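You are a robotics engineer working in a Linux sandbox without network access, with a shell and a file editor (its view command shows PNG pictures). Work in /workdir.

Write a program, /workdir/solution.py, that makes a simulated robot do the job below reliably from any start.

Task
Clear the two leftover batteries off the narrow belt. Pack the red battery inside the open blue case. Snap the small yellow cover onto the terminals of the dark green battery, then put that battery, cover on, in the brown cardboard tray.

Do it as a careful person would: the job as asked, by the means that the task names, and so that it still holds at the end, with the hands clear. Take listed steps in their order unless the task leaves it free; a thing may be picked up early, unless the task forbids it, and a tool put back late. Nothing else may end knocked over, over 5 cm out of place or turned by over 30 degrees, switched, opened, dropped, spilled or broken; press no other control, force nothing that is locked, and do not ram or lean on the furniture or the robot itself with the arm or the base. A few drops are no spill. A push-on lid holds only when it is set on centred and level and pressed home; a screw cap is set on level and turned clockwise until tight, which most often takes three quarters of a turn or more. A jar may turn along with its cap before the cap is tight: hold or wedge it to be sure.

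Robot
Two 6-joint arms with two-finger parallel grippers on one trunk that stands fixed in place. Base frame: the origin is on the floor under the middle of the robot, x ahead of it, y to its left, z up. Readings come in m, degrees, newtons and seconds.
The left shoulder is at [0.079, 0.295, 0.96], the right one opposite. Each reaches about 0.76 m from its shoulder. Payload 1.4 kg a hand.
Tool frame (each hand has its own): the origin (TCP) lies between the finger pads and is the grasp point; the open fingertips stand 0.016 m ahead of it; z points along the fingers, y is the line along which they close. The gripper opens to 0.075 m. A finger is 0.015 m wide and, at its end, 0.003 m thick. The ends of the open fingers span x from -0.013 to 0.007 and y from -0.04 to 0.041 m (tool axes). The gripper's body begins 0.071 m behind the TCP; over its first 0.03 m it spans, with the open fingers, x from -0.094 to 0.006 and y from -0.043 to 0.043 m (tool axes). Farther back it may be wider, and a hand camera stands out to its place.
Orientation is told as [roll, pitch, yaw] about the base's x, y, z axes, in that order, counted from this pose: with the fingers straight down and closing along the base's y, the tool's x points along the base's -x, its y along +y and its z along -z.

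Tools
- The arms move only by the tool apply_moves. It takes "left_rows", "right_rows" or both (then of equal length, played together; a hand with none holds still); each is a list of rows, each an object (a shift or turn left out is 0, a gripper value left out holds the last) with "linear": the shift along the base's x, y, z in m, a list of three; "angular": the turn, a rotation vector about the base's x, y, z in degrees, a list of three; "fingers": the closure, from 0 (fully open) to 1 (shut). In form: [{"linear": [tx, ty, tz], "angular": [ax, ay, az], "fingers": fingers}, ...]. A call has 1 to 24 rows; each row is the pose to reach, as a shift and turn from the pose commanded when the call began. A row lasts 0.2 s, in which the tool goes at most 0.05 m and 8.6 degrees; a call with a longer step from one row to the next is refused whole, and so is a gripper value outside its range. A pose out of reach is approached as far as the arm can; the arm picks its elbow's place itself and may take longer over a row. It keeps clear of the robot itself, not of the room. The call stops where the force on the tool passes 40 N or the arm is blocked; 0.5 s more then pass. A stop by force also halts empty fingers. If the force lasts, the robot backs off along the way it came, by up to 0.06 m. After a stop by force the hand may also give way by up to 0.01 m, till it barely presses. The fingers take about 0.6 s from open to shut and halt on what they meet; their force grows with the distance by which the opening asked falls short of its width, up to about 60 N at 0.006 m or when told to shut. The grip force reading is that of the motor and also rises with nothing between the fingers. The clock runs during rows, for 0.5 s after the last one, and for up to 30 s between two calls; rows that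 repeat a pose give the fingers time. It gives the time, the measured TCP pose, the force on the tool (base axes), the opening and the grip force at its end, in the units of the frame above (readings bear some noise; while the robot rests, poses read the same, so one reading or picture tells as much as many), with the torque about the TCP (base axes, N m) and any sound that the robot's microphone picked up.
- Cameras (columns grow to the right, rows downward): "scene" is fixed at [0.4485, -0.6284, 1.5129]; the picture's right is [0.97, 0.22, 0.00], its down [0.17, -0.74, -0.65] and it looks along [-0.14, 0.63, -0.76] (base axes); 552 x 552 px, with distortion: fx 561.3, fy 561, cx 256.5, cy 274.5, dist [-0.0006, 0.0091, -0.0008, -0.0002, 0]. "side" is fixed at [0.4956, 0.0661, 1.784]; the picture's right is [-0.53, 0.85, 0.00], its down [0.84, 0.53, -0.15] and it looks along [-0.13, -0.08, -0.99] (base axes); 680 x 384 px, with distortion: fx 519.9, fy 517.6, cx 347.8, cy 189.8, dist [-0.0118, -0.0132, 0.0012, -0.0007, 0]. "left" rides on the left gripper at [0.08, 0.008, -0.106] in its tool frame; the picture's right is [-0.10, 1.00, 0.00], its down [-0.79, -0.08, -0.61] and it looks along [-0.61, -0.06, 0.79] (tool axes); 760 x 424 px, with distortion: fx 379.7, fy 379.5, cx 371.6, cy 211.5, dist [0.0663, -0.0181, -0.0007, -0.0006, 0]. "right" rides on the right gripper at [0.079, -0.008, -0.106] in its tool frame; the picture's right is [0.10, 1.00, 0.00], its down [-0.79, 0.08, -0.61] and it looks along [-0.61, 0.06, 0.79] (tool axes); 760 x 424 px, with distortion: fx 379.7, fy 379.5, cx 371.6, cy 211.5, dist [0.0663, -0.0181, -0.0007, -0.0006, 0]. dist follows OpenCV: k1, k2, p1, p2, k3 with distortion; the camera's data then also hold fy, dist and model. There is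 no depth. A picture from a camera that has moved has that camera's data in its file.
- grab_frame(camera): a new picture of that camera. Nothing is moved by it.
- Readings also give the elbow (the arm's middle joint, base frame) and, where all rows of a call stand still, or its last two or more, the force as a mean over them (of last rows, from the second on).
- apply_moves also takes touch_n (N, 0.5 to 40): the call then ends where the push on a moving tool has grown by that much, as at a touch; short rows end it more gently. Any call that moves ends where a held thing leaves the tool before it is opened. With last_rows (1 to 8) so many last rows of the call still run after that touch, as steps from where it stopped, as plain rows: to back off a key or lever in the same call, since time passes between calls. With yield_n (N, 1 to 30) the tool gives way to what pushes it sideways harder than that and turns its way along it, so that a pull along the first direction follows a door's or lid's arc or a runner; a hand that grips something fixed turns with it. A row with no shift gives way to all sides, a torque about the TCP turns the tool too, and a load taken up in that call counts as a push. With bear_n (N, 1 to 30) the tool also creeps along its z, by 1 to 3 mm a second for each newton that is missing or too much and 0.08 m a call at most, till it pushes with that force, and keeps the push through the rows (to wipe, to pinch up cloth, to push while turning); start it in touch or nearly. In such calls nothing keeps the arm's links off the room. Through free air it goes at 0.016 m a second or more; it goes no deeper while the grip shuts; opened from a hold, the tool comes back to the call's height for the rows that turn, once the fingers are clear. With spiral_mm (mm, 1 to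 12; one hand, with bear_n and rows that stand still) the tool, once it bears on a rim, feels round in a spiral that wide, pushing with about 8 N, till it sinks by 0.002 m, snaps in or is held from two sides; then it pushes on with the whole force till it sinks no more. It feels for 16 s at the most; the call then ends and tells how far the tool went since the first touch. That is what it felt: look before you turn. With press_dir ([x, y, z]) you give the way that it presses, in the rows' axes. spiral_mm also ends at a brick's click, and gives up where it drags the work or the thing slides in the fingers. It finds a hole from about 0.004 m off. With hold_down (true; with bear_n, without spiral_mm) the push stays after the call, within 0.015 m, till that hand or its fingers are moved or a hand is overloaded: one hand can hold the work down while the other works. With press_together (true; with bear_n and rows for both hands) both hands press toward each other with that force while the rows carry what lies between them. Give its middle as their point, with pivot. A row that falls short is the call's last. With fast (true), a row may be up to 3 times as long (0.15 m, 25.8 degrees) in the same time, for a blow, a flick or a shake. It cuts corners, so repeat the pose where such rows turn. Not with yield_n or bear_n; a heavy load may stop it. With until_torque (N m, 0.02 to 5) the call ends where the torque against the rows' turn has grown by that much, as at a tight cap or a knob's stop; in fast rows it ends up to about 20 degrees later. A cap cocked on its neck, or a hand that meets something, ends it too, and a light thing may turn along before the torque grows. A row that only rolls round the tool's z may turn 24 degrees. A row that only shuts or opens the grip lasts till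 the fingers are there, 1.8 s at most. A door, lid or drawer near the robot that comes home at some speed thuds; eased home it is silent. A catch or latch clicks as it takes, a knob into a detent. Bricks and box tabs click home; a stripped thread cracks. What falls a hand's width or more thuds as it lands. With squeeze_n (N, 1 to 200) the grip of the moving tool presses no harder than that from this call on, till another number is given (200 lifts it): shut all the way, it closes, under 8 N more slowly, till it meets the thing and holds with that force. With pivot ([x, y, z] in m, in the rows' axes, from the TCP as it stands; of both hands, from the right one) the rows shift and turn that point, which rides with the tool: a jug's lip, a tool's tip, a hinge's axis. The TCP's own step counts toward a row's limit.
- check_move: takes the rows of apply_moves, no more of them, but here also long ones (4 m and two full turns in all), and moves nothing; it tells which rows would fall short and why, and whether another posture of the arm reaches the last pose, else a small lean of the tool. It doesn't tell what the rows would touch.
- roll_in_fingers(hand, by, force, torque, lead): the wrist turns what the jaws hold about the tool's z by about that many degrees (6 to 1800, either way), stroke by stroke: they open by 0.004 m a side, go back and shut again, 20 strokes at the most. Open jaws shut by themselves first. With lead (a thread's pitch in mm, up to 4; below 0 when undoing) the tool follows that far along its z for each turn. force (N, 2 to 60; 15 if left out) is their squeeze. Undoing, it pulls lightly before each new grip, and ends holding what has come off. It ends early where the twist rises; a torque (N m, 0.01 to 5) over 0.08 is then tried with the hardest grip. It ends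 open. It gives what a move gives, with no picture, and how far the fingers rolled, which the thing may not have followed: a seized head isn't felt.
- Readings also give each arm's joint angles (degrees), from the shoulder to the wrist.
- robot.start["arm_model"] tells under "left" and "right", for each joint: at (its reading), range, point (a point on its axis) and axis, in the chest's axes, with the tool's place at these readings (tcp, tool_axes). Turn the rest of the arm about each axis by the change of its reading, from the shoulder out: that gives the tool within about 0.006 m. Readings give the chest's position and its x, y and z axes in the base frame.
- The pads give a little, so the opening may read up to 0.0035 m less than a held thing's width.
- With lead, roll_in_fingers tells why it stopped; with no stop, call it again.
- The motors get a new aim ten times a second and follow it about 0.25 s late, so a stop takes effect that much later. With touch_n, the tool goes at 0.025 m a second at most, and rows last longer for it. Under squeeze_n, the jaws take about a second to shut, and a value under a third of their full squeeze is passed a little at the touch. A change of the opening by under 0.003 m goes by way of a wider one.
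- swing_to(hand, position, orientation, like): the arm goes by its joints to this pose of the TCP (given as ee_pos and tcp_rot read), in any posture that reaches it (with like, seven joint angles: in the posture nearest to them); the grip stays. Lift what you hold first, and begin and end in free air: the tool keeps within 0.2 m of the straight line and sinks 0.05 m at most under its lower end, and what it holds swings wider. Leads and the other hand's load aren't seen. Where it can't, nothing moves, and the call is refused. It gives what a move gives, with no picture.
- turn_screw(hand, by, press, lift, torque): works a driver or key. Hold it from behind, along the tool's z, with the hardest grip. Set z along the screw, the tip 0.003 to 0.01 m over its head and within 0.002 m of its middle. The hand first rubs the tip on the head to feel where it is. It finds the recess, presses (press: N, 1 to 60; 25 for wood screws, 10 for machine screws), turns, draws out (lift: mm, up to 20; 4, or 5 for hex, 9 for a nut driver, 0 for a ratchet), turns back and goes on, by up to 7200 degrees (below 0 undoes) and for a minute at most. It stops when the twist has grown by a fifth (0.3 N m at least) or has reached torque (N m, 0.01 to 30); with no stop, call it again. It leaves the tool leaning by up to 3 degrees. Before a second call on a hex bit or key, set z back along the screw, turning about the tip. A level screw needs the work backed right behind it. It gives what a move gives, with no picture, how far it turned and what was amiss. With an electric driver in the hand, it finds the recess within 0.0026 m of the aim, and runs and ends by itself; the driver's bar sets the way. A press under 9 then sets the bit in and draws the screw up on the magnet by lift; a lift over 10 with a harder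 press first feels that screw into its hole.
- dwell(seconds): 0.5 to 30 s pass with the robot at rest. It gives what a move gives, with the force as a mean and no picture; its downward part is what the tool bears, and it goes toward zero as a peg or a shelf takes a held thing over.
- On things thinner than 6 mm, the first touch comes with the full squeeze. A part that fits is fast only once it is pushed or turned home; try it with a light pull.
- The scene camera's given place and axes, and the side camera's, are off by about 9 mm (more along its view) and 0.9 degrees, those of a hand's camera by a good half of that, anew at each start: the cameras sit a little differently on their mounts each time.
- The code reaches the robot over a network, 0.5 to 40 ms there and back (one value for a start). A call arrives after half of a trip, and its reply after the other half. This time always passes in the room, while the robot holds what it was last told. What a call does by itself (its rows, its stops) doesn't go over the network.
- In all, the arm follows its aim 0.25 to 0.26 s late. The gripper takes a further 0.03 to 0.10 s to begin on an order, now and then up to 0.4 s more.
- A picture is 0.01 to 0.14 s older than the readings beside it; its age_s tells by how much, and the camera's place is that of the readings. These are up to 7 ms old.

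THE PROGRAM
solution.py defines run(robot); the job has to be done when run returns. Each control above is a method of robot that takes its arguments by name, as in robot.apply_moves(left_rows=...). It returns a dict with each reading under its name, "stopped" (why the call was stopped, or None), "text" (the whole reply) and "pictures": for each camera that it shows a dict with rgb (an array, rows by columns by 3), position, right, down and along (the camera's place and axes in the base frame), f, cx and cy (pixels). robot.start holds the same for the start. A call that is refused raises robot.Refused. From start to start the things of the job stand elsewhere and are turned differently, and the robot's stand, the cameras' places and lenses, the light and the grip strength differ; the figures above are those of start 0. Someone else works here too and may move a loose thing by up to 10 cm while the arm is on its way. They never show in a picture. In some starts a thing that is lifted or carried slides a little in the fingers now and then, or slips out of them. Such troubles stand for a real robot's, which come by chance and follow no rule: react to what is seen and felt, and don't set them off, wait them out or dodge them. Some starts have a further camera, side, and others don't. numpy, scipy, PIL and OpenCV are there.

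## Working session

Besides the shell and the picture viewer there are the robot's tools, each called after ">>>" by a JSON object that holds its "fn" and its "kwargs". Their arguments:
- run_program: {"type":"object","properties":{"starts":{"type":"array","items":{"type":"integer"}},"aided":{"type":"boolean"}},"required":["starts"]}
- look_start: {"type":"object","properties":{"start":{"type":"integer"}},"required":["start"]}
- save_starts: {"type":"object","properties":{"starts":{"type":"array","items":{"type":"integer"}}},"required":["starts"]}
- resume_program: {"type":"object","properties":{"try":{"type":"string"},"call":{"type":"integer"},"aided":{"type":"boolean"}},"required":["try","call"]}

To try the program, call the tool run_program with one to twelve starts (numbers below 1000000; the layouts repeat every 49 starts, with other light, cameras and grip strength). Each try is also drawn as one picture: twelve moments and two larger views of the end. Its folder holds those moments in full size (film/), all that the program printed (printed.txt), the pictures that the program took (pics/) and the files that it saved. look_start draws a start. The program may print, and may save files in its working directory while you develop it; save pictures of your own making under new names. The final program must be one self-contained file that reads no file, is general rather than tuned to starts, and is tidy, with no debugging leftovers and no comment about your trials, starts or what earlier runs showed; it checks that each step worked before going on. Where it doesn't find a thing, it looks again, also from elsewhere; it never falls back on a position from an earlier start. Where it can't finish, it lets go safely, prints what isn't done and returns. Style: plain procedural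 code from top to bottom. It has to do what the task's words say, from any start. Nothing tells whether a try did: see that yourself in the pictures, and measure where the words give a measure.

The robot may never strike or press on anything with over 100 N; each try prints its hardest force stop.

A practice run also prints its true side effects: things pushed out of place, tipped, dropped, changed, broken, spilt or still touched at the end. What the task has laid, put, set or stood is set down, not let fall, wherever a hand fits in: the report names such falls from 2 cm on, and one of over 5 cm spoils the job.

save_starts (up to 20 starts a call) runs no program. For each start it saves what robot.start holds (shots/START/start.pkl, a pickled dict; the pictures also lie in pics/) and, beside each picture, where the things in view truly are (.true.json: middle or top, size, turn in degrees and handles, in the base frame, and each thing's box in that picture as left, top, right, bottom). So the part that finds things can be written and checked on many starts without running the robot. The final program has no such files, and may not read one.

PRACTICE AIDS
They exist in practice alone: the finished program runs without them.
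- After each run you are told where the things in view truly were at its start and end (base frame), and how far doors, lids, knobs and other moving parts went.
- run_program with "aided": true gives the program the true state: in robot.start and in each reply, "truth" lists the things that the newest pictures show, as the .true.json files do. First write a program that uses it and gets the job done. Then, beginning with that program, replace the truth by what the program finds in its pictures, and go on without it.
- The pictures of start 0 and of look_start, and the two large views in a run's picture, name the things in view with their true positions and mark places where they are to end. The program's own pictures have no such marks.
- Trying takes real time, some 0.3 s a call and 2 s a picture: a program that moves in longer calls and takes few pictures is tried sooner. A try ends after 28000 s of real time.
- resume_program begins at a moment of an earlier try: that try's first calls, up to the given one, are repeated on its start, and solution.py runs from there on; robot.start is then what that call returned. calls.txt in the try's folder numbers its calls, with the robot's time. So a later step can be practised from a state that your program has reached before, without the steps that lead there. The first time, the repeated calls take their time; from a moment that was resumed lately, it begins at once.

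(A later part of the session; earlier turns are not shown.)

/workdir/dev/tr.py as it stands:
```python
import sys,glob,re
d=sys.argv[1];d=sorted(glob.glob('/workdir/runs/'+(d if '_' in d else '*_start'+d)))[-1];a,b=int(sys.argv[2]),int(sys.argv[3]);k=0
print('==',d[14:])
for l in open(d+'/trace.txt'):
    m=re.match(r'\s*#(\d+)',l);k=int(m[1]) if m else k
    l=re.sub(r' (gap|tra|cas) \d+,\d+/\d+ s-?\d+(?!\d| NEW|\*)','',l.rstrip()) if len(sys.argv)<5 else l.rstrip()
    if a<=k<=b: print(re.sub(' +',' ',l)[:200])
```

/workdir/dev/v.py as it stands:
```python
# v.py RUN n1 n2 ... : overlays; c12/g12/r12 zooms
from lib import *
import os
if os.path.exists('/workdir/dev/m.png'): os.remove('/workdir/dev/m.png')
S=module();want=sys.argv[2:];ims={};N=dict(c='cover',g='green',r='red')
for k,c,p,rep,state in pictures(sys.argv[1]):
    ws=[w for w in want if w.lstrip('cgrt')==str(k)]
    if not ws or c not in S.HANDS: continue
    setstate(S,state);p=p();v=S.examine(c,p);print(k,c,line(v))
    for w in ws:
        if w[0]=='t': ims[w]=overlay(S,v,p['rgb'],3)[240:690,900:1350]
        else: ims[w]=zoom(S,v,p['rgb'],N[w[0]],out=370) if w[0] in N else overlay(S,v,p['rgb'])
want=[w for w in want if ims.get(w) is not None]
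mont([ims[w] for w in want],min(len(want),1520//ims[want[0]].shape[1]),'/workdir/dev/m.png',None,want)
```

>>> {"fn": "run_program", "kwargs": {"starts": [7,10,11,12,13,15,17,36], "aided": true}}

```text
start 7: the program ran to its end; ended at 487 s after 314 calls; force stops 0; side effects: none; picture: runs/016_start7/film.png
truly, at the start (base frame, m): block battery middle [0.53, 0.015, 0.744], turned 35.0 degrees; blue battery case top [0.591, 0.18, 0.738], turned -13.0 degrees; used battery middle [0.579, -0.042, 0.759], turned 36.0 degrees; shipping tray top [0.543, -0.29, 0.74], turned -101.0 degrees; terminal cover middle [0.52, -0.15, 0.741], turned -90.0 degrees; shipping tray middle [0.543, -0.29, 0.771], turned -101.0 degrees
truly, at the end (base frame, m): block battery middle [0.59, 0.182, 0.748], turned 71.0 degrees; blue battery case top [0.591, 0.18, 0.738], turned -13.0 degrees; used battery middle [0.496, -0.061, 0.759], turned -60.0 degrees; shipping tray top [0.543, -0.29, 0.74], turned -101.0 degrees; shipping tray middle [0.543, -0.29, 0.771], turned -101.0 degrees; terminal cover middle [0.52, -0.15, 0.741], turned -90.0 degrees; battery case middle [0.591, 0.18, 0.748], turned -13.0 degrees
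truly, parts that move: infeed mode selector turns from -35 (shut) to 35 (open) degrees: -35 at the start, -35 to -35 on the way, -35 at the end; infeed start button slides from 0 (shut) to 3 (open) mm: -0 at the start, -0 to -0 on the way, -0 at the end; infeed emergency stop slides from 0 (shut) to 6 (open) mm: 0 at the start, 0 to 0 on the way, 0 at the end; infeed main switch turns from 0 (shut) to 90 (open) degrees: 90 at the start, 90 to 90 on the way, 90 at the end
#93 Setback: the cover has moved
#108 Setback: the cover has moved
#120 Setback: the cover has moved
#143 Setback: the cover has moved
#157 Setback: the cover has moved
#171 Setback: the cover has moved
#193 Setback: the cover has moved
#209 Setback: the cover has moved
#223 Setback: the cover has moved
#246 Setback: the cover has moved
#260 Setback: the cover has moved
#282 Setback: the cover has moved
#297 Setback: the cover has moved
#311 Setback: the cover has moved
#314 Not done: the cover is not on the green battery
#314 Not done: the green battery is not in the tray
#10 survey:0 #50 red:2 #85 cap:2 #133 survey:0 #183 survey:0 #235 survey:1 #272 survey:0 | calls 314 pics 83 cpu 76

start 10: the program ran to its end; ended at 244 s after 182 calls; force stops 0; side effects: none; picture: runs/016_start10/film.png
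truly, at the start (base frame, m): block battery middle [0.563, 0.017, 0.744], turned 42.0 degrees; blue battery case top [0.585, 0.279, 0.738], turned 20.0 degrees; used battery middle [0.596, -0.153, 0.759], turned -59.0 degrees; shipping tray top [0.529, -0.434, 0.74], turned -89.0 degrees; terminal cover middle [0.52, -0.15, 0.741], turned -90.0 degrees; battery case middle [0.585, 0.279, 0.748], turned 20.0 degrees; shipping tray middle [0.529, -0.434, 0.771], turned -89.0 degrees
truly, at the end (base frame, m): block battery middle [0.583, 0.28, 0.748], turned 19.0 degrees; blue battery case top [0.585, 0.279, 0.738], turned 20.0 degrees; used battery middle [0.531, -0.435, 0.764], turned -177.0 degrees; shipping tray top [0.529, -0.434, 0.74], turned -89.0 degrees; terminal cover middle [0.531, -0.435, 0.791], turned -176.0 degrees; shipping tray middle [0.529, -0.434, 0.771], turned -89.0 degrees; battery case middle [0.585, 0.279, 0.748], turned 20.0 degrees
truly, parts that move: infeed mode selector turns from -35 (shut) to 35 (open) degrees: -35 at the start, -35 to -35 on the way, -35 at the end; infeed start button slides from 0 (shut) to 3 (open) mm: -0 at the start, -0 to -0 on the way, -0 at the end; infeed emergency stop slides from 0 (shut) to 6 (open) mm: 0 at the start, 0 to 0 on the way, 0 at the end; infeed main switch turns from 0 (shut) to 90 (open) degrees: 90 at the start, 90 to 90 on the way, 90 at the end
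#52 Setback: no hand gets at the cover
#10 survey:0 #46 red:3 #63 survey:0 #99 cap:2 #149 cap:1 #181 green:0 | calls 182 pics 42 cpu 36

start 11: the program ran to its end; ended at 233 s after 194 calls; force stops 0; side effects: none; picture: runs/016_start11/film.png
truly, at the start (base frame, m): block battery middle [0.534, 0.175, 0.744], turned 97.0 degrees; blue battery case top [0.53, 0.314, 0.738], turned -115.0 degrees; used battery middle [0.577, -0.105, 0.759], turned -4.0 degrees; shipping tray top [0.542, -0.249, 0.74], turned -2.0 degrees; terminal cover middle [0.52, -0.1, 0.741], turned -90.0 degrees; battery case middle [0.53, 0.314, 0.748], turned -115.0 degrees; shipping tray middle [0.542, -0.249, 0.771], turned -2.0 degrees
truly, at the end (base frame, m): block battery middle [0.532, 0.314, 0.748], turned 152.0 degrees; blue battery case top [0.53, 0.314, 0.738], turned -115.0 degrees; used battery middle [0.522, -0.241, 0.764], turned 0.0 degrees; shipping tray top [0.542, -0.249, 0.74], turned -2.0 degrees; terminal cover middle [0.522, -0.241, 0.791], turned -179.0 degrees; battery case middle [0.53, 0.314, 0.748], turned -115.0 degrees; shipping tray middle [0.542, -0.249, 0.771], turned -2.0 degrees
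truly, parts that move: infeed mode selector turns from -35 (shut) to 35 (open) degrees: -35 at the start, -35 to -35 on the way, -35 at the end; infeed start button slides from 0 (shut) to 3 (open) mm: -0 at the start, -0 to -0 on the way, -0 at the end; infeed emergency stop slides from 0 (shut) to 6 (open) mm: 0 at the start, 0 to 0 on the way, 0 at the end; infeed main switch turns from 0 (shut) to 90 (open) degrees: 90 at the start, 90 to 90 on the way, 90 at the end
#46 Setback: the green battery is not where it was
#10 survey:0 #43 red:2 #82 cap:1 #193 cap:0 | calls 194 pics 36 cpu 29

start 12: the program ran to its end; ended at 187 s after 140 calls; force stops 0; side effects: none; picture: runs/016_start12/film.png
truly, at the start (base frame, m): block battery middle [0.455, 0.011, 0.744], turned 85.0 degrees; blue battery case top [0.504, 0.301, 0.738], turned 42.0 degrees; used battery middle [0.517, -0.021, 0.759], turned 159.0 degrees; shipping tray top [0.503, -0.262, 0.74], turned 0.0 degrees; terminal cover middle [0.47, -0.1, 0.741], turned -90.0 degrees; shipping tray middle [0.503, -0.262, 0.771], turned 0.0 degrees; battery case middle [0.504, 0.301, 0.748], turned 42.0 degrees
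truly, at the end (base frame, m): block battery middle [0.503, 0.302, 0.748], turned 136.0 degrees; blue battery case top [0.504, 0.301, 0.738], turned 42.0 degrees; used battery middle [0.5, -0.262, 0.764], turned -95.0 degrees; shipping tray top [0.503, -0.262, 0.74], turned 0.0 degrees; terminal cover middle [0.5, -0.262, 0.791], turned -96.0 degrees; battery case middle [0.504, 0.301, 0.748], turned 42.0 degrees; shipping tray middle [0.503, -0.262, 0.771], turned 0.0 degrees
truly, parts that move: infeed start button slides from 0 (shut) to 3 (open) mm: -0 at the start, -0 to -0 on the way, -0 at the end; infeed mode selector turns from -35 (shut) to 35 (open) degrees: -35 at the start, -35 to -35 on the way, -35 at the end; infeed emergency stop slides from 0 (shut) to 6 (open) mm: 0 at the start, 0 to 0 on the way, 0 at the end; infeed main switch turns from 0 (shut) to 90 (open) degrees: 90 at the start, 90 to 90 on the way, 90 at the end
#95 Setback: no hand gets at the red battery
#10 survey:1 #45 red:2 #95 cap:2 #108 survey:0 #139 green:0 | calls 140 pics 31 cpu 25

start 13: the program ran to its end; ended at 265 s after 212 calls; force stops 0; side effects: none; picture: runs/016_start13/film.png
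truly, at the start (base frame, m): block battery middle [0.552, 0.094, 0.744], turned 80.0 degrees; blue battery case top [0.529, 0.286, 0.739], turned 141.0 degrees; used battery middle [0.587, 0.026, 0.759], turned 169.0 degrees; shipping tray top [0.556, -0.324, 0.74], turned -59.0 degrees; terminal cover middle [0.52, -0.1, 0.741], turned -90.0 degrees; shipping tray middle [0.556, -0.324, 0.771], turned -59.0 degrees; battery case middle [0.529, 0.286, 0.749], turned 141.0 degrees
truly, at the end (base frame, m): block battery middle [0.532, 0.288, 0.748], turned -126.0 degrees; blue battery case top [0.529, 0.286, 0.739], turned 141.0 degrees; used battery middle [0.557, -0.324, 0.764], turned -148.0 degrees; shipping tray top [0.556, -0.324, 0.74], turned -59.0 degrees; terminal cover middle [0.557, -0.324, 0.791], turned -148.0 degrees; battery case middle [0.529, 0.286, 0.749], turned 141.0 degrees; shipping tray middle [0.556, -0.324, 0.771], turned -59.0 degrees
truly, parts that move: infeed mode selector turns from -35 (shut) to 35 (open) degrees: -35 at the start, -35 to -35 on the way, -35 at the end; infeed start button slides from 0 (shut) to 3 (open) mm: -0 at the start, -0 to -0 on the way, -0 at the end; infeed emergency stop slides from 0 (shut) to 6 (open) mm: 0 at the start, 0 to 0 on the way, 0 at the end; infeed main switch turns from 0 (shut) to 90 (open) degrees: 90 at the start, 90 to 90 on the way, 90 at the end
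#107 Setback: the right hand reaches no place for the cover
#10 survey:0 #47 red:2 #81 cap:2 #183 cap:1 #211 green:0 | calls 212 pics 41 cpu 32

start 15: the program ran to its end; ended at 240 s after 167 calls; force stops 0; side effects: none; picture: runs/016_start15/film.png
truly, at the start (base frame, m): block battery middle [0.513, 0.087, 0.744], turned -153.0 degrees; blue battery case top [0.563, 0.351, 0.738], turned -56.0 degrees; used battery middle [0.479, 0.16, 0.76], turned 81.0 degrees; shipping tray top [0.566, -0.311, 0.74], turned 169.0 degrees; terminal cover middle [0.52, -0.05, 0.741], turned -90.0 degrees; shipping tray middle [0.566, -0.311, 0.771], turned 169.0 degrees; battery case middle [0.563, 0.351, 0.748], turned -56.0 degrees
truly, at the end (base frame, m): block battery middle [0.565, 0.353, 0.752], turned 82.0 degrees; blue battery case top [0.563, 0.351, 0.738], turned -56.0 degrees; used battery middle [0.569, -0.31, 0.764], turned -10.0 degrees; shipping tray top [0.566, -0.311, 0.74], turned 169.0 degrees; terminal cover middle [0.569, -0.31, 0.791], turned 171.0 degrees; battery case middle [0.563, 0.351, 0.748], turned -56.0 degrees; shipping tray middle [0.566, -0.311, 0.771], turned 169.0 degrees
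truly, parts that move: infeed start button slides from 0 (shut) to 3 (open) mm: -0 at the start, -0 to -0 on the way, -0 at the end; infeed mode selector turns from -35 (shut) to 35 (open) degrees: -35 at the start, -35 to -35 on the way, -35 at the end; infeed emergency stop slides from 0 (shut) to 6 (open) mm: 0 at the start, 0 to 0 on the way, 0 at the end; infeed main switch turns from 0 (shut) to 90 (open) degrees: 90 at the start, 90 to 90 on the way, 90 at the end
#27 Setback: stopped in row 16 (left hand): the held thing left the tool; the commanded pose is now the measured one
#32 Setback: the red battery has slipped out
#53 Setback: stopped in row 9 (left hand): the held thing left the tool; the commanded pose is now the measured one
#58 Setback: the red battery has slipped out
#71 Setback: no hand gets at the red battery
#71 Setback: no hand gets at the red battery
#71 Setback: no hand gets at the red battery
#10 survey:0 #71 survey:0 #81 survey:0 #127 cap:1 #166 green:0 | calls 167 pics 38 cpu 34

start 17: the program ran to its end; ended at 234 s after 170 calls; force stops 0; side effects: none; picture: runs/016_start17/film.png
truly, at the start (base frame, m): block battery middle [0.613, 0.078, 0.744], turned 87.0 degrees; blue battery case top [0.555, 0.287, 0.738], turned -63.0 degrees; used battery middle [0.523, 0.04, 0.759], turned -138.0 degrees; shipping tray top [0.556, -0.244, 0.74], turned 168.0 degrees; terminal cover middle [0.52, -0.05, 0.741], turned -90.0 degrees; battery case middle [0.555, 0.287, 0.748], turned -63.0 degrees; shipping tray middle [0.556, -0.244, 0.771], turned 168.0 degrees
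truly, at the end (base frame, m): block battery middle [0.555, 0.287, 0.748], turned 111.0 degrees; blue battery case top [0.555, 0.287, 0.738], turned -63.0 degrees; used battery middle [0.553, -0.246, 0.764], turned -102.0 degrees; shipping tray top [0.556, -0.244, 0.74], turned 168.0 degrees; terminal cover middle [0.554, -0.246, 0.791], turned 80.0 degrees; battery case middle [0.555, 0.287, 0.748], turned -63.0 degrees; shipping tray middle [0.556, -0.244, 0.771], turned 168.0 degrees
truly, parts that move: infeed start button slides from 0 (shut) to 3 (open) mm: -0 at the start, -0 to -0 on the way, -0 at the end; infeed mode selector turns from -35 (shut) to 35 (open) degrees: -35 at the start, -35 to -35 on the way, -35 at the end; infeed emergency stop slides from 0 (shut) to 6 (open) mm: 0 at the start, 0 to 0 on the way, 0 at the end; infeed main switch turns from 0 (shut) to 90 (open) degrees: 90 at the start, 90 to 90 on the way, 90 at the end
#10 survey:1 #47 red:2 #106 cap:1 #139 green:1 #150 survey:0 | calls 170 pics 38 cpu 28

start 36: the program ran to its end; ended at 247 s after 183 calls; force stops 0; side effects: none; picture: runs/016_start36/film.png
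truly, at the start (base frame, m): block battery middle [0.489, 0.166, 0.744], turned -77.0 degrees; blue battery case top [0.531, 0.269, 0.738], turned 114.0 degrees; used battery middle [0.606, -0.014, 0.759], turned 168.0 degrees; shipping tray top [0.55, -0.242, 0.74], turned 93.0 degrees; terminal cover middle [0.52, -0.1, 0.741], turned -90.0 degrees; shipping tray middle [0.55, -0.242, 0.771], turned 93.0 degrees; battery case middle [0.531, 0.269, 0.748], turned 114.0 degrees
truly, at the end (base frame, m): block battery middle [0.526, 0.265, 0.748], turned 23.0 degrees; blue battery case top [0.531, 0.269, 0.738], turned 114.0 degrees; used battery middle [0.55, -0.234, 0.764], turned 104.0 degrees; shipping tray top [0.55, -0.242, 0.74], turned 93.0 degrees; terminal cover middle [0.55, -0.234, 0.791], turned -76.0 degrees; battery case middle [0.531, 0.269, 0.748], turned 114.0 degrees; shipping tray middle [0.55, -0.242, 0.771], turned 93.0 degrees
truly, parts that move: infeed mode selector turns from -35 (shut) to 35 (open) degrees: -35 at the start, -35 to -35 on the way, -35 at the end; infeed start button slides from 0 (shut) to 3 (open) mm: -0 at the start, -0 to -0 on the way, -0 at the end; infeed emergency stop slides from 0 (shut) to 6 (open) mm: 0 at the start, 0 to 0 on the way, 0 at the end; infeed main switch turns from 0 (shut) to 90 (open) degrees: 90 at the start, 90 to 90 on the way, 90 at the end
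#72 Setback: something is in the way of the green battery
#10 survey:0 #47 red:2 #105 survey:0 #133 cap:1 #182 cap:0 | calls 183 pics 42 cpu 32
```

```bash
cd /workdir/dev; export OMP_NUM_THREADS=1; t(){ python3 tr.py $* | grep -v lower_to | uniq | cut -c1-125; }; t 016_start7 85 109; t 016_start10 40 63; t 016_start11 82 193; t 016_start12 86 108
```

```text
== 016_start7
 #85 r [ 0.5 0. -0.5] gre 94,94/100 s1 cov 95,86/91 s1
#85 cap -> left 2
#85 best_grip -> cover 22.0 right w3 (0.526 -0.148 0.756 h89 t-0)
 #88 r [-1. 0.8 0.8] gre 97,95/56 s2 cov 96,84/50 s5
#88 best_grip -> cover 21.4 right w3 (0.526 -0.148 0.756 h90 t-0)
 #93 r [ 0.1 -0.1 -0.1]
Setback: the cover has moved
 #98 r [-0. 0. -0.6] cov 100,77/100 s0 NEW
#98 best_grip -> cover 4.6 right w3 (0.526 -0.147 0.756 h91 t-10)
 #100 r [ 0.3 0.7 -0. ] gre 100,93/100 s0 cov 96,94/100 s9
#100 best_grip -> cover 3.7 right w3 (0.526 -0.148 0.756 h90 t-10)
 #105 r [-0. -0.1 -0. ] cov 94,92/30 s0
 #108 r [ 0.2 -0. 0.2]
Setback: the cover has moved
== 016_start10
#42 touch_down -> [-1.7 0.1 0.7] tilt 0.3 lag 1.5 Fz 2.7
 #46 l [-1. -0.6 -0.1]
#46 deliver -> red left 3
 #49 l [-2.5 -0.2 -0.2] red 91,93/96 s0 NEW
#49 best_grip -> cover 1.7 right w3 (0.517 -0.150 0.757 h90 t24)
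 #52 r [-0.4 -0. 1.4] LOOSE gre 88,96/100 s1 NEW cov 93,92/100 s2
#52 best_grip -> cover inf left w3 (0.516 -0.151 0.756 h-90 t-29)
Setback: no hand gets at the cover
 #56 r [ 3.8 6.1 -4.7] gap 100,100/48 s-0 NEW cov 100,83/100 s1 NEW red 83,64/48 s0 NEW
 #58 r [-6.2 -5.9 3.5] tra 97,99/60 s0 NEW cov 100,82/100 s1
 #61 l [-1. 3.5 1.4] cas 96,98/91 s0 NEW red 88,93/100 s2*
 #63 l [-1.3 -9.5 -2.9] cov 100,77/100 s4 red 69,95/52 s1
#63 survey -> upsets 0
== 016_start11
 #82 r [ 0. -0. -0.1] gre 87,96/100 s9 cov 100,86/33 s2
#82 cap -> left 1
#82 best_grip -> cover 1.2 right w3 (0.522 -0.099 0.757 h90 t15)
 #84 r [-0.4 0.2 -0.3] cov 100,93/100 s1
#84 best_grip -> cover 0.2 right w3 (0.522 -0.099 0.757 h90 t15)
 #88 r [ 0.1 -0.3 0.3] cov 96,94/96 s1
 #92 r [-0.5 0.1 -0.2] cov 100,95/77 s0
#102 touch_down -> [ 2.2 0.8 -0.8] tilt 0.4 lag 1.3 Fz 3.2
#104 grasp -> opening 1.8
 #106 r [0.1 0. 0. ] cov 100,86/57 s2
#106 best_goal -> (0.525 -0.240 0.805 h-0 t13)
 #108 r [0.6 0.3 0.5] cov 100,94/57 s0 gre 100,94/100 s3
#108 best_goal -> (0.524 -0.240 0.805 h0 t14)
 #112 r [-0.3 0.1 -0.1] cov 93,90/57 s0 gre 88,96/77 s0
 #115 r [-0. -0.4 -0. ] cov 97,90/60 s15 gre 98,95/63 s0
#134 touch_down -> [0.5 0.3 4.3] tilt 2.3 lag 1.5 Fz 4.3
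 #139 r [0.2 0.2 0. ] cov 97,89/58 s11 gre 89,93/88 s-1
#139 best_goal -> (0.523 -0.240 0.805 h0 t14)
 #141 r [-0.2 0. 0. ] cov 100,94/57 s0 gre 89,94/95 s3
#141 best_goal -> (0.523 -0.240 0.805 h1 t15)
 #145 r [0.1 0.2 0.1] cov 100,90/57 s0 gre 100,95/79 s-0
 #148 r [ 0.1 -0.2 0. ] cov 64,78/58 s9 gre 90,96/68 s0
#168 touch_down -> [1.2 0.3 4.7] tilt 3.8 lag 1.4 Fz 3.7
 #173 r [-0.1 -0.1 -0.1] cov 93,88/57 s3 gre 100,94/82 s2
#173 best_goal -> (0.525 -0.239 0.805 h2 t16)
 #175 r [-0.2 0. -0.2] cov 100,93/58 s2 gre 100,96/79 s0
#175 best_goal -> (0.525 -0.239 0.805 h1 t13)
 #178 r [ 0.2 -0.2 0.2] cov 100,89/57 s0 gre 100,95/79 s1
 #181 r [0.2 0.1 0.1] cov 88,83/60 s2 gre 100,94/66 s0
 #185 ['heard: snap']
#187 touch_down -> [1.1 0.3 2.2] tilt 1.5 lag 1.2 Fz 2.7
 #193 r [-0.3 -0. -0.2] gre 100,90/55 s1 cov 100,100/100 s0
#193 cap -> left 0
== 016_start12
 #86 ['heard: snap']
#89 touch_down -> [ 1.7 0.9 -0.7] tilt 2.0 lag 1.6 Fz 1.9
 #95 r [-0. 0.3 -0.1] gre 100,84/88 s1 cov 100,100/100 s0
#95 cap -> left 2
#95 best_grip -> red inf left w26 (0.485 0.366 0.754 h-135 t-35)
Setback: no hand gets at the red battery
 #100 r [ 0.5 -4.1 11. ] cas 87,92/59 s0 NEW gap 100,100/31 s-0 NEW gre 86,74/100 s5 NEW cov 100,100/100 s0 red 100,93/65 s0 
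 #102 r [-5.7 18.5 -6.2] tra 87,99/75 s23 NEW gre 84,69/100 s3 cov 100,100/100 s0
 #106 l [-5.9 10. -0.2] gre 79,95/100 s4 cov 100,100/100 s0 red 48,86/61 s0
 #108 l [-1.8 -9.2 -1.3] gre 92,60/84 s2 cov 100,100/100 s0
#108 survey -> upsets 0
#108 best_grip -> green 1.7 right w16 (0.510 -0.017 0.772 h-21 t20)
```

```bash
cd /workdir/dev; export OMP_NUM_THREADS=1; t(){ python3 tr.py $* | grep -v lower_to | uniq | cut -c1-135; }; t 016_start12 0 86 all | grep "NEW\|LOOSE\|\*"; python3 v.py 016_start12 45 100 102 106; cp m.png m1.png; python3 v.py 016_start10 46 56; cp m.png m2.png; python3 -c "
import cv2,numpy as np;cv2.imwrite('m.png',np.vstack([cv2.imread('m1.png'),cv2.imread('m2.png')]))"
```

```text
 #0 l [ 1.1 0.9 -1.1] gap 100,100/38 s-0 NEW cov 100,73/100 s0 NEW
 #0 r [ 1.1 -5.4 -1. ] tra 99,97/80 s1 NEW cas 64,94/62 s0 NEW gap 98,100/52 s0 cov 100,72/100 s0 red 96,73/74 s0 NEW
 #3 r [ 0.2 2.7 -1.1] cas 88,92/53 s0 NEW gap 100,100/30 s0 NEW gre 74,81/100 s1 NEW cov 100,83/100 s0 NEW
 #5 r [-4.4 1.9 1.1] LOOSE tra 98,98/80 s0 NEW gre 78,84/100 s-0 NEW cov 100,84/100 s1
 #8 l [-7.7 3. 6.3] cas 97,96/74 s0 gap 100,100/41 s0 gre 87,89/100 s1 red 69,81/100 s1 NEW
 #48 r [ 3.4 -0.9 0.2] LOOSE cas 51,92/100 s7 gap 90,100/25 s5 gre 100,94/100 s7 cov 100,91/100 s5 red 80,70/67 s-0 NEW
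45 left fin 80,100/100 s0 tra 83,96/41 s0 cas 93,99/70 s0 gap 86,100/35 s0 gre 100,94/66 s2 red 92,96/94 s1
100 right fin 93,100/100 s0 cas 87,92/59 s0 NEW gap 100,100/31 s-0 NEW gre 86,74/100 s5 NEW cov 89,80/100 s11 red 100,93/65 s0 NEW
102 right fin 94,100/100 s0 tra 87,99/75 s23 NEW gap 100,100/21 s0 gre 84,69/100 s3 cov 92,87/100 s13
106 left fin 87,100/100 s0 cas 93,96/75 s1 gap 90,100/39 s1 gre 79,95/100 s4 cov 100,86/100 s3 red 62,86/74 s1
46 left fin 82,100/99 s0 cas 93,99/68 s1 gap 100,100/42 s0
56 right fin 93,100/100 s0 gap 100,100/48 s-0 NEW cov 100,83/100 s1 NEW red 83,64/48 s0 NEW
```

View /workdir/dev/m.png

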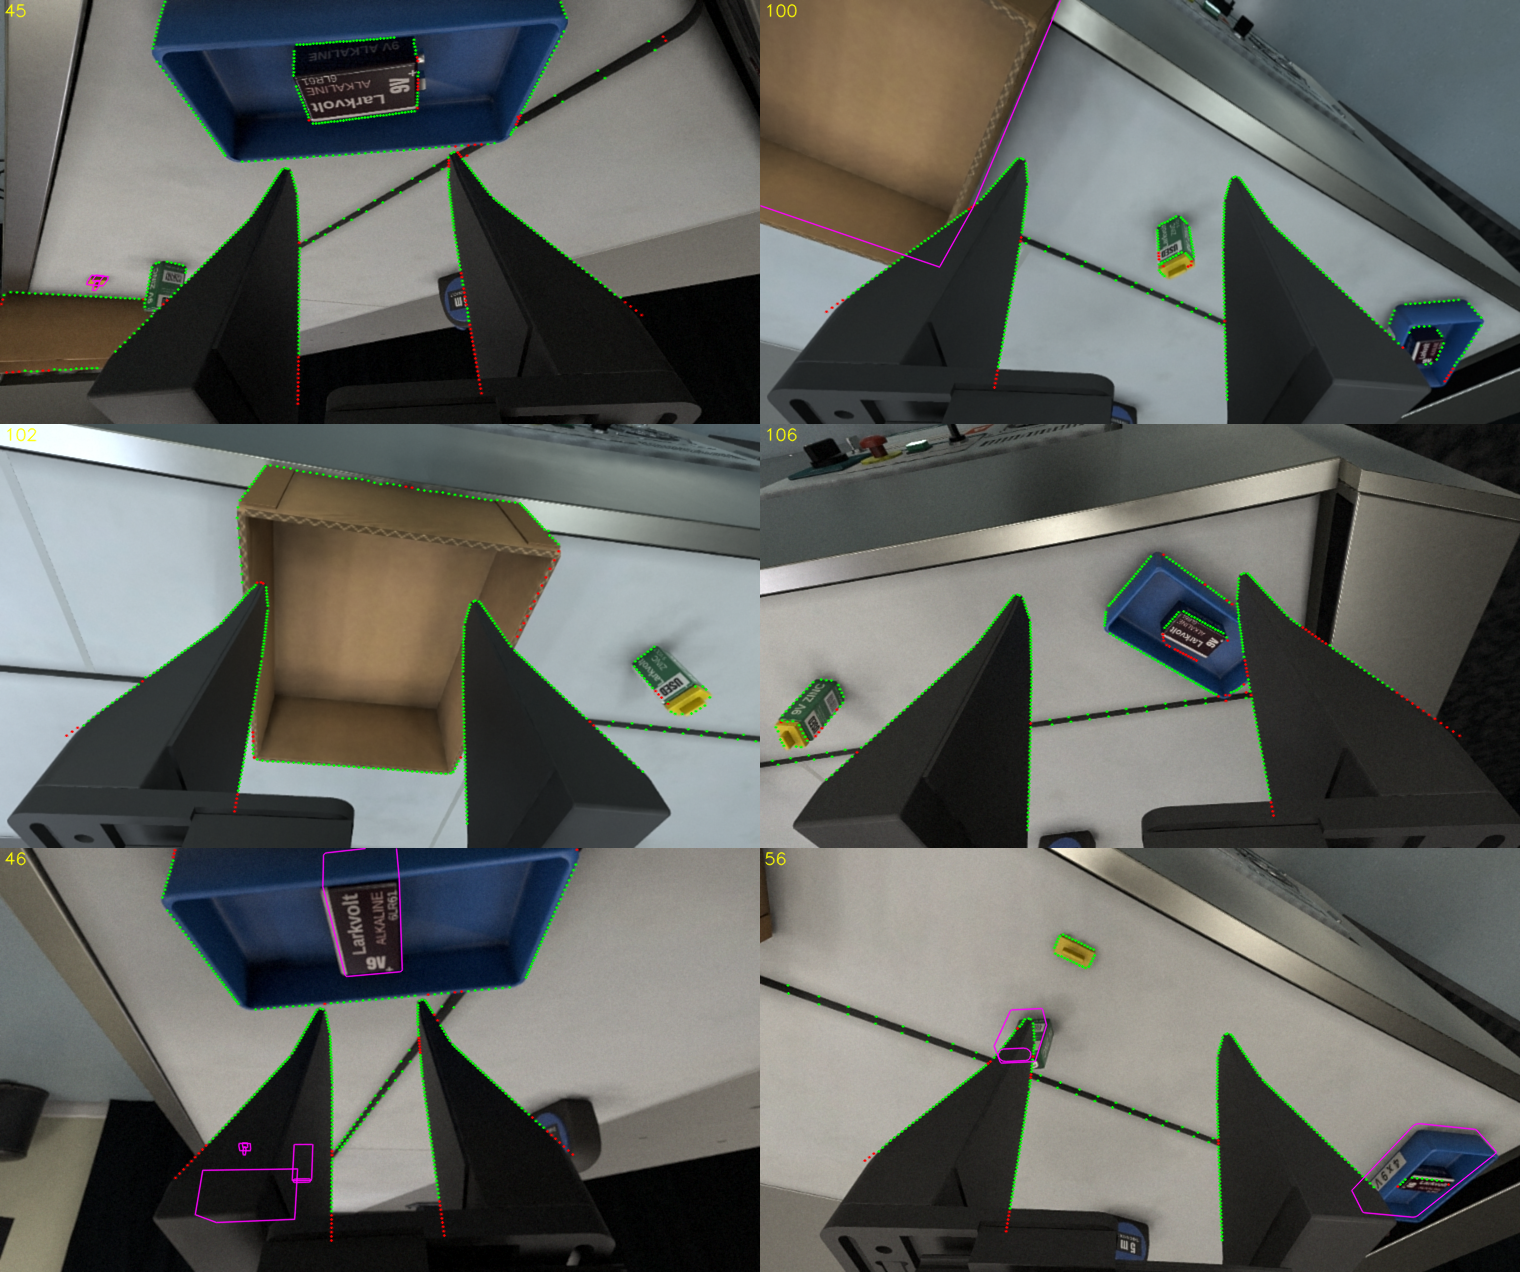

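```bash
cd /workdir; ls; wc -l src/*; cat src/a_geom.py src/b_belief.py
```

```text
dev
pics
runs
shots
solution.py
src
src_backup1
src_backup2
start0
summ.py
  185 src/a_geom.py
  159 src/b_belief.py
  376 src/c_vision.py
  217 src/d_plan.py
  119 src/e_move.py
  269 src/f_job.py
 1325 total
"""Pack the red battery in its case, cap the green battery and stand it in the tray.

The hand cameras find each thing by colour and fit its outline. One Kalman filter turns these
fits into the things' poses and the arms' own errors. Poses are 4 x 4 matrices in the base frame,
in metres and radians.
"""
import re

import cv2
import numpy as np
from numpy.linalg import inv, norm
from scipy.ndimage import distance_transform_edt, gaussian_filter1d, map_coordinates
from scipy.spatial.transform import Rotation

MM = 0.001
DEG = np.pi / 180
X, Y, Z = np.eye(3)
HANDS = ("left", "right")


# ---------------------------------------------------------------- geometry

def shift(vector):
    vector = np.asarray(vector, float)
    pose = np.tile(np.eye(4), vector.shape[:-1] + (1, 1))
    pose[..., :3, 3] = vector
    return pose


def turn(axis, angle=1.0):
    vector = np.asarray(axis, float) * np.asarray(angle, float)[..., None]
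    pose = np.tile(np.eye(4), vector.shape[:-1] + (1, 1))
    pose[..., :3, :3] = Rotation.from_rotvec(vector.reshape(-1, 3)).as_matrix().reshape(vector.shape + (3,))
    return pose


def carried(pose, points):
    """Points given in the frame of a pose, told in the frame that the pose stands in."""
    return points @ np.swapaxes(pose[..., :3, :3], -1, -2) + pose[..., None, :3, 3]


def nudged(pose, step):
    """A pose turned about its own origin by step[:3] and shifted by step[3:]."""
    origin = pose[..., :3, 3]
    return shift(origin + step[..., 3:]) @ turn(step[..., :3]) @ shift(-origin) @ pose


def difference(pose, start):
    """The step that nudges start into pose."""
    spin = pose[..., :3, :3] @ np.swapaxes(start[..., :3, :3], -1, -2)
    spin = Rotation.from_matrix(spin.reshape(-1, 3, 3)).as_rotvec().reshape(spin.shape[:-1])
    return np.concatenate([spin, pose[..., :3, 3] - start[..., :3, 3]], -1)


def raised(pose, height):
    return shift(Z * height) @ pose


def prism(length, width, low, high, radius=0.0):
    """The corners of an upright box with rounded sides, from measures in mm."""
    corners = []
    for quarter, (sx, sy) in enumerate([(1, 1), (-1, 1), (-1, -1), (1, -1)]):
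        for angle in (quarter + np.linspace(0, 1, 4 if radius else 1)) * np.pi / 2:
            x = sx * (length / 2 - radius) + radius * np.cos(angle)
            y = sy * (width / 2 - radius) + radius * np.sin(angle)
            corners += [(x, y, low), (x, y, high)]
    return np.array(corners) * MM


def grid(*axes):
    return np.stack(np.meshgrid(*axes, indexing="ij"), -1).reshape(-1, len(axes))


# ---------------------------------------------------------------- the workplace

BELT_Z = 0.735
BELT_NAP = 1.6 * MM             # the belt's surface hides this much of what stands on it
ROOM_CORNER, ROOM_CELLS, CELL = np.array([0.3, -0.63, BELT_Z]), (170, 400), 3 * MM
CLUTTER_HEIGHT = 70 * MM        # assumed for anything on the belts that is no part of the job

# Convex parts about each thing's middle. "gap" is the dark slit behind the narrow belt.
SHAPE = {
    "tray": [prism(200.3, 159.9, -35, 35.4)],
    "case": [prism(128, 65.6, -13, 13, 4.4)],
    "gap": [prism(8.2, 760, 0, 0)],
    "green": [prism(25.45, 16.5, -24, 21.4, 1), prism(22, 9, 21.4, 24.4, 4)],
    "cover": [prism(26.3, 13.75, -4.4, -1), prism(18, 6, -6, -4.4), prism(15, 2.7, -1, 5.9)],
    "red": [prism(25.5, 17.5, -23, 23, 1.2)],
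}
# Half the inner length and width of each container, and the thickness of its floor.
INSIDE = {"case": (np.array([60, 29]) * MM, 3 * MM), "tray": (np.array([94, 74]) * MM, 4.5 * MM)}
WORDS = {"tray": "tray", "case": "case", "gap": "belt's edge", "green": "green battery", "cover": "cover",
         "red": "red battery"}
HOME = {"red": "case", "green": "tray"}
SEAT = shift(27.4 * MM * Z)     # the cover's place on the green battery
UPRIGHT, FLAT, ON_EDGE = np.eye(4), turn(X, 90 * DEG), turn(Y, 90 * DEG)
RESTS = {
    "tray": [UPRIGHT], "case": [UPRIGHT], "gap": [UPRIGHT], "cover": [UPRIGHT],
    "green": [UPRIGHT, FLAT, ON_EDGE], "red": [FLAT, ON_EDGE, UPRIGHT],
}
# The mix of red, green and blue that falls off at a thing's rim, how far outside the true rim
# that shows (pixels), and how true to its shape the thing is.
RIM = {
    "fingers": ((-0.33, -0.34, -0.33), 0.0, 0.05 * MM),
    "tray": ((0.5, 0, -1), 0.1, 0.6 * MM),
    "case": ((-1, 0, 0.35), 0.25, 0.3 * MM),
    "gap": ((-0.33, -0.34, -0.33), 0.13, 0.4 * MM),
    "cover": ((0.18, 0.18, -1), -0.08, 0.06 * MM),
    "green": ((-1, 0.3, 0), 0.12, 0.1 * MM),
    "red": ((0, -0.5, -0.5), 0.0, 0.7 * MM),
    "packed": ((0.75, 0, -1), 0.0, 1.0 * MM),     # the red battery against the case
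}


def levelled(pose):
    """The turn at which a thing rests on the side that is lowest at this pose."""
    upward = pose[:3, :3] @ np.trunc(pose[2, :3] / abs(pose[2, :3]).max())
    spin = np.cross(upward, Z) / np.sinc(np.arccos(min(upward[2], 1)) / np.pi)
    return turn(spin) @ shift(-pose[:3, 3]) @ pose


def resting(name, poses, floor):
    """The same poses, lifted or lowered till the thing stands on the floor."""
    lowest = carried(poses, np.vstack(SHAPE[name]))[..., 2].min(-1)
    return shift(Z * (floor - lowest)[..., None]) @ poses


# ---------------------------------------------------------------- the arms

SHOULDER = {"left": np.array([0.06, 0.3, 0.96]), "right": np.array([0.06, -0.3, 0.96])}
UPPER_ARM, FOREARM, WRIST_DROP = 0.264, np.array([0.245, 0, 0.06]), 0.074
LINKS = [(0 * Z, Z), (0.02 * X, Y), (UPPER_ARM * Z, Y), (FOREARM, Y), (-WRIST_DROP * Z, X), (0 * Z, Z)]
FINGERS_DOWN = turn(Y, np.pi)
WRIST_TO_TOOL = FINGERS_DOWN @ shift([0.044, 0, 0.1663])
STIFFNESS = np.array([80, 80, 80, 10, 10, 10])  # of the joints, in N m a radian
FRICTION_LAG = np.array([0.2, 0.85, 0.45, 0.25, 0.35, 0.3]) * DEG    # how far a joint trails its command
DROOP = np.array([0, 0.25, 0, 0, 0, 0]) * DEG
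CAMERA = np.array([80, 0, -106]) * MM
FULL_OPENING = 75 * MM
# A finger's outline as its camera sees it: x, y beyond the pad, z in the tool frame.
FINGER = np.array([[6.88, 24.71, -53.47], [6.62, 7.51, -11.61], [6.55, 2.65, 16.26], [5.82, 0.01, 15.37],
                   [-4.36, 0.03, 15.38], [-17.1, 0.05, 1.27], [-52.64, 2.49, -37.72]]) * MM


def frames(hand, joints):
    """The poses of the six joints and, last, of the tool."""
    poses = [shift(SHOULDER[hand])]
    for index, (offset, axis) in enumerate(LINKS):
        poses.append(poses[-1] @ shift(offset) @ turn(axis, joints[..., index]))
    return poses[1:] + [poses[-1] @ WRIST_TO_TOOL]


def joints_for(hand, tool):
    """The joint angles, elbow up, for tool poses. Beyond reach the arm comes out stretched."""
    wrist = tool @ inv(WRIST_TO_TOOL)
    x, y, z = np.moveaxis(wrist[..., :3, 3] - SHOULDER[hand], -1, 0)
    swivel = np.arctan2(y, x)
    axes = turn(Z, -swivel) @ wrist
    pitch = np.arctan2(axes[..., 0, 2], axes[..., 2, 2])
    lean = -np.arcsin(np.clip(axes[..., 1, 2], -1, 1))
    roll = np.arctan2(axes[..., 1, 0], axes[..., 1, 1])
    out = np.hypot(x, y) - LINKS[1][0][0] + WRIST_DROP * np.sin(pitch)
    up = z + WRIST_DROP * np.cos(pitch)
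    fore = norm(FOREARM)
    bend = np.arccos(np.clip((out**2 + up**2 - UPPER_ARM**2 - fore**2) / (2 * UPPER_ARM * fore), -1, 1))
    shoulder = np.arctan2(out, up) - np.arctan2(fore * np.sin(bend), UPPER_ARM + fore * np.cos(bend))
    elbow = bend - np.arctan2(FOREARM[0], FOREARM[2])
    return np.stack([swivel, shoulder, elbow, pitch - shoulder - elbow, lean, roll], -1)


def torques(poses, point, force):
    """The torque about each joint of a force that acts at a point."""
    return np.array([pose[:3, :3] @ axis @ np.cross(point - pose[:3, 3], force)
                     for pose, (_, axis) in zip(poses, LINKS)])


def own_weight(poses):
    """Roughly the torques with which the arm's own weight bends its joints."""
    total = np.zeros(6)
    for link, mass in [(1, 1.5), (2, 1.0), (3, 0.7), (5, 0.7)]:
        middle = (poses[link][:3, 3] + poses[link + 1][:3, 3]) / 2
        total[:link + 1] += torques(poses, middle, -9.8 * mass * Z)[:link + 1]
    return total


# ---------------------------------------------------------------- what is known

# Each unknown is six numbers: errors of the joints, or a step away from a pose in ANCHOR.
ARM_DOUBT = {
    "offset": np.full(6, 2.2 * DEG),
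    "backlash": np.array([0.05, 0.03, 0.03, 0.03, 0.05, 0.05]) * DEG,
    "sag": np.array([0, 0.15, 0.3, 1.0, 1.0, 0]) * DEG,
    "play": np.array([0.04, 0.04, 0.04, 0.08, 0.08, 0.1]) * DEG,
    "stand": np.r_[0.2 * DEG, 0.2 * DEG, 0, 3 * MM, 3 * MM, 6 * MM],
    "mount": np.r_[np.full(3, 0.35 * DEG), np.full(3, 3.5 * MM)],
}
BACKLASH = np.array([0.14, 0.03, 0.03, 0.03, 0.03, 0.03]) * DEG
SLIDE = np.array([0.3 * DEG, 2 * DEG, 0.3 * DEG, 0.7 * MM, 0.1 * MM, 0.7 * MM])   # in the fingers, between looks
UNKNOWNS = [(hand, part) for hand in HANDS for part in ARM_DOUBT] + list(SHAPE)
SLOT = {key: slice(6 * index, 6 * index + 6) for index, key in enumerate(UNKNOWNS)}

MEAN = np.zeros(6 * len(SLOT))
COVARIANCE = np.zeros((len(MEAN), len(MEAN)))
ANCHOR = {}     # thing: its pose in the frame of its holder
HOLDER = {}     # thing: the hand or the thing that holds it, or None
FOUND = set()   # the things whose place is not in doubt
ARM = {}        # hand: its latest readings and commands
CLICKS = []     # each "snap" of the cover going on, and each "pop" of its coming off
UPSETS = []     # what has gone against expectation since the last survey
CLUTTER = np.zeros(ROOM_CELLS)  # above zero where the belt has looked covered by something unknown


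def forget(key, doubt):
    slot = SLOT[key]
    MEAN[slot] = COVARIANCE[slot, :] = COVARIANCE[:, slot] = 0
    loosen(key, doubt)


def loosen(key, doubt):
    COVARIANCE[SLOT[key], SLOT[key]] += np.diag(np.square(doubt))


def snapshot():
    return MEAN.copy(), COVARIANCE.copy(), dict(ANCHOR), dict(HOLDER)


def restore(known):
    MEAN[:], COVARIANCE[:] = known[:2]
    for table, content in zip((ANCHOR, HOLDER), known[2:]):
        table.clear()
        table.update(content)


def spread(tilt, yaw, across, height):
    """Standard deviations of a pose, from degrees and mm."""
    return np.array([tilt * DEG, tilt * DEG, yaw * DEG, across * MM, across * MM, height * MM])


def believe(name, pose, doubt, holder=None):
    """Start afresh on a thing, which stands at this pose or is held there."""
    HOLDER[name] = holder
    ANCHOR[name] = inv(pose_of(holder)) @ pose
    forget(name, doubt)


def read_pose(reply, hand):
    spin = Rotation.from_euler("xyz", reply[hand + "_tcp_rot"], degrees=True).as_rotvec()
    return shift(reply[hand + "_ee_pos"]) @ turn(spin) @ FINGERS_DOWN


def take_readings(reply):
    CLICKS.extend(re.findall("snap|pop", str(reply.get("heard"))))
    for hand, arm in ARM.items():
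        joints = joints_for(hand, read_pose(reply, hand))
        moved = joints - arm["joints"]
        arm["slack"] = np.clip(arm["slack"] + moved / (0.15 * DEG), -1, 1)
        arm["weight"] = own_weight(frames(hand, joints))
        arm["joints"], arm["opening"] = joints, reply[hand + "_opening"]
        loosen((hand, "offset"), ARM_DOUBT["play"] * np.sqrt(norm(moved)))


def begin(start):
    for table in (ANCHOR, HOLDER, FOUND, ARM, CLICKS, UPSETS):
        table.clear()
    CLUTTER[:] = 0
    for hand in HANDS:
        tool, picture = read_pose(start, hand), start["pictures"][hand]
        camera = shift(picture["position"])
        camera[:3, :3] = np.transpose([picture["right"], picture["down"], picture["along"]])
        camera = nudged(tool, difference(camera, tool))
        ARM[hand] = {"aim": joints_for(hand, tool), "joints": joints_for(hand, tool), "slack": np.zeros(6),
                     "mount": inv(tool) @ camera, "tints": [], "stopped": False}
        for part, doubt in ARM_DOUBT.items():
            forget((hand, part), doubt)
        MEAN[SLOT[hand, "backlash"]] = BACKLASH
    take_readings(start)


def joint_errors(hand, mean=MEAN):
    offset, backlash, sag, play = (mean[..., SLOT[hand, part]] for part in ("offset", "backlash", "sag", "play"))
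    return offset + play + sag * ARM[hand]["weight"] - backlash * ARM[hand]["slack"]


def stand_error(hand, mean=MEAN):
    return nudged(shift(SHOULDER[hand]), mean[..., SLOT[hand, "stand"]]) @ shift(-SHOULDER[hand])


def tool_pose(hand, mean=MEAN):
    """Where the tool truly is, as against where its motors read it."""
    return stand_error(hand, mean) @ frames(hand, ARM[hand]["joints"] + joint_errors(hand, mean))[-1]


def camera_pose(hand, mean=MEAN):
    return tool_pose(hand, mean) @ nudged(ARM[hand]["mount"], mean[..., SLOT[hand, "mount"]])


def pose_of(name, mean=MEAN):
    """The pose of a thing or a hand; None stands for the base."""
    if name not in SHAPE:
        return tool_pose(name, mean) if name else np.eye(4)
    return pose_of(HOLDER[name], mean) @ nudged(ANCHOR[name], mean[..., SLOT[name]])


def load(holder):
    """All that a hand or a thing carries."""
    return [item for name in HOLDER if HOLDER[name] == holder for item in [name] + load(name)]


def snapped():
    return CLICKS[-1:] == ["snap"]


def capped():
    return snapped() and HOLDER.get("cover") == "green"


def expected(hand, name, mean=MEAN):
    """A thing's pose in a hand's camera, and how it changes with each unknown."""
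    means = mean + np.vstack([0 * mean, 1e-6 * np.eye(len(mean))])
    poses = inv(camera_pose(hand, means)) @ pose_of(hand if name == "fingers" else name, means)
    return poses[0], difference(poses[1:], poses[0]).T / 1e-6


def fuse(hand, name, sighting, limit):
    """Take a sighting into the filter, unless it is more surprising than the limit."""
    change = np.zeros_like(MEAN)
    weight, slope = sighting["weight"], sighting["slope"]
    for _ in range(3):
        pose, effect = expected(hand, name, MEAN + change)
        cross = COVARIANCE @ effect.T
        damping = inv(np.eye(6) + weight @ effect @ cross)
        miss = difference(pose, sighting["pose"]) - effect @ change
        pull = damping @ (weight @ miss + slope)
        change = -cross @ pull
    miss = miss + effect @ change
    sighting["surprise"] = pull @ effect @ cross @ pull + miss @ weight @ miss + 2 * slope @ miss
    if sighting["surprise"] > limit:
        return False
    MEAN[:] += change
    narrowed = COVARIANCE - cross @ damping @ weight @ cross.T
    COVARIANCE[:] = (narrowed + narrowed.T) / 2
    return True
```

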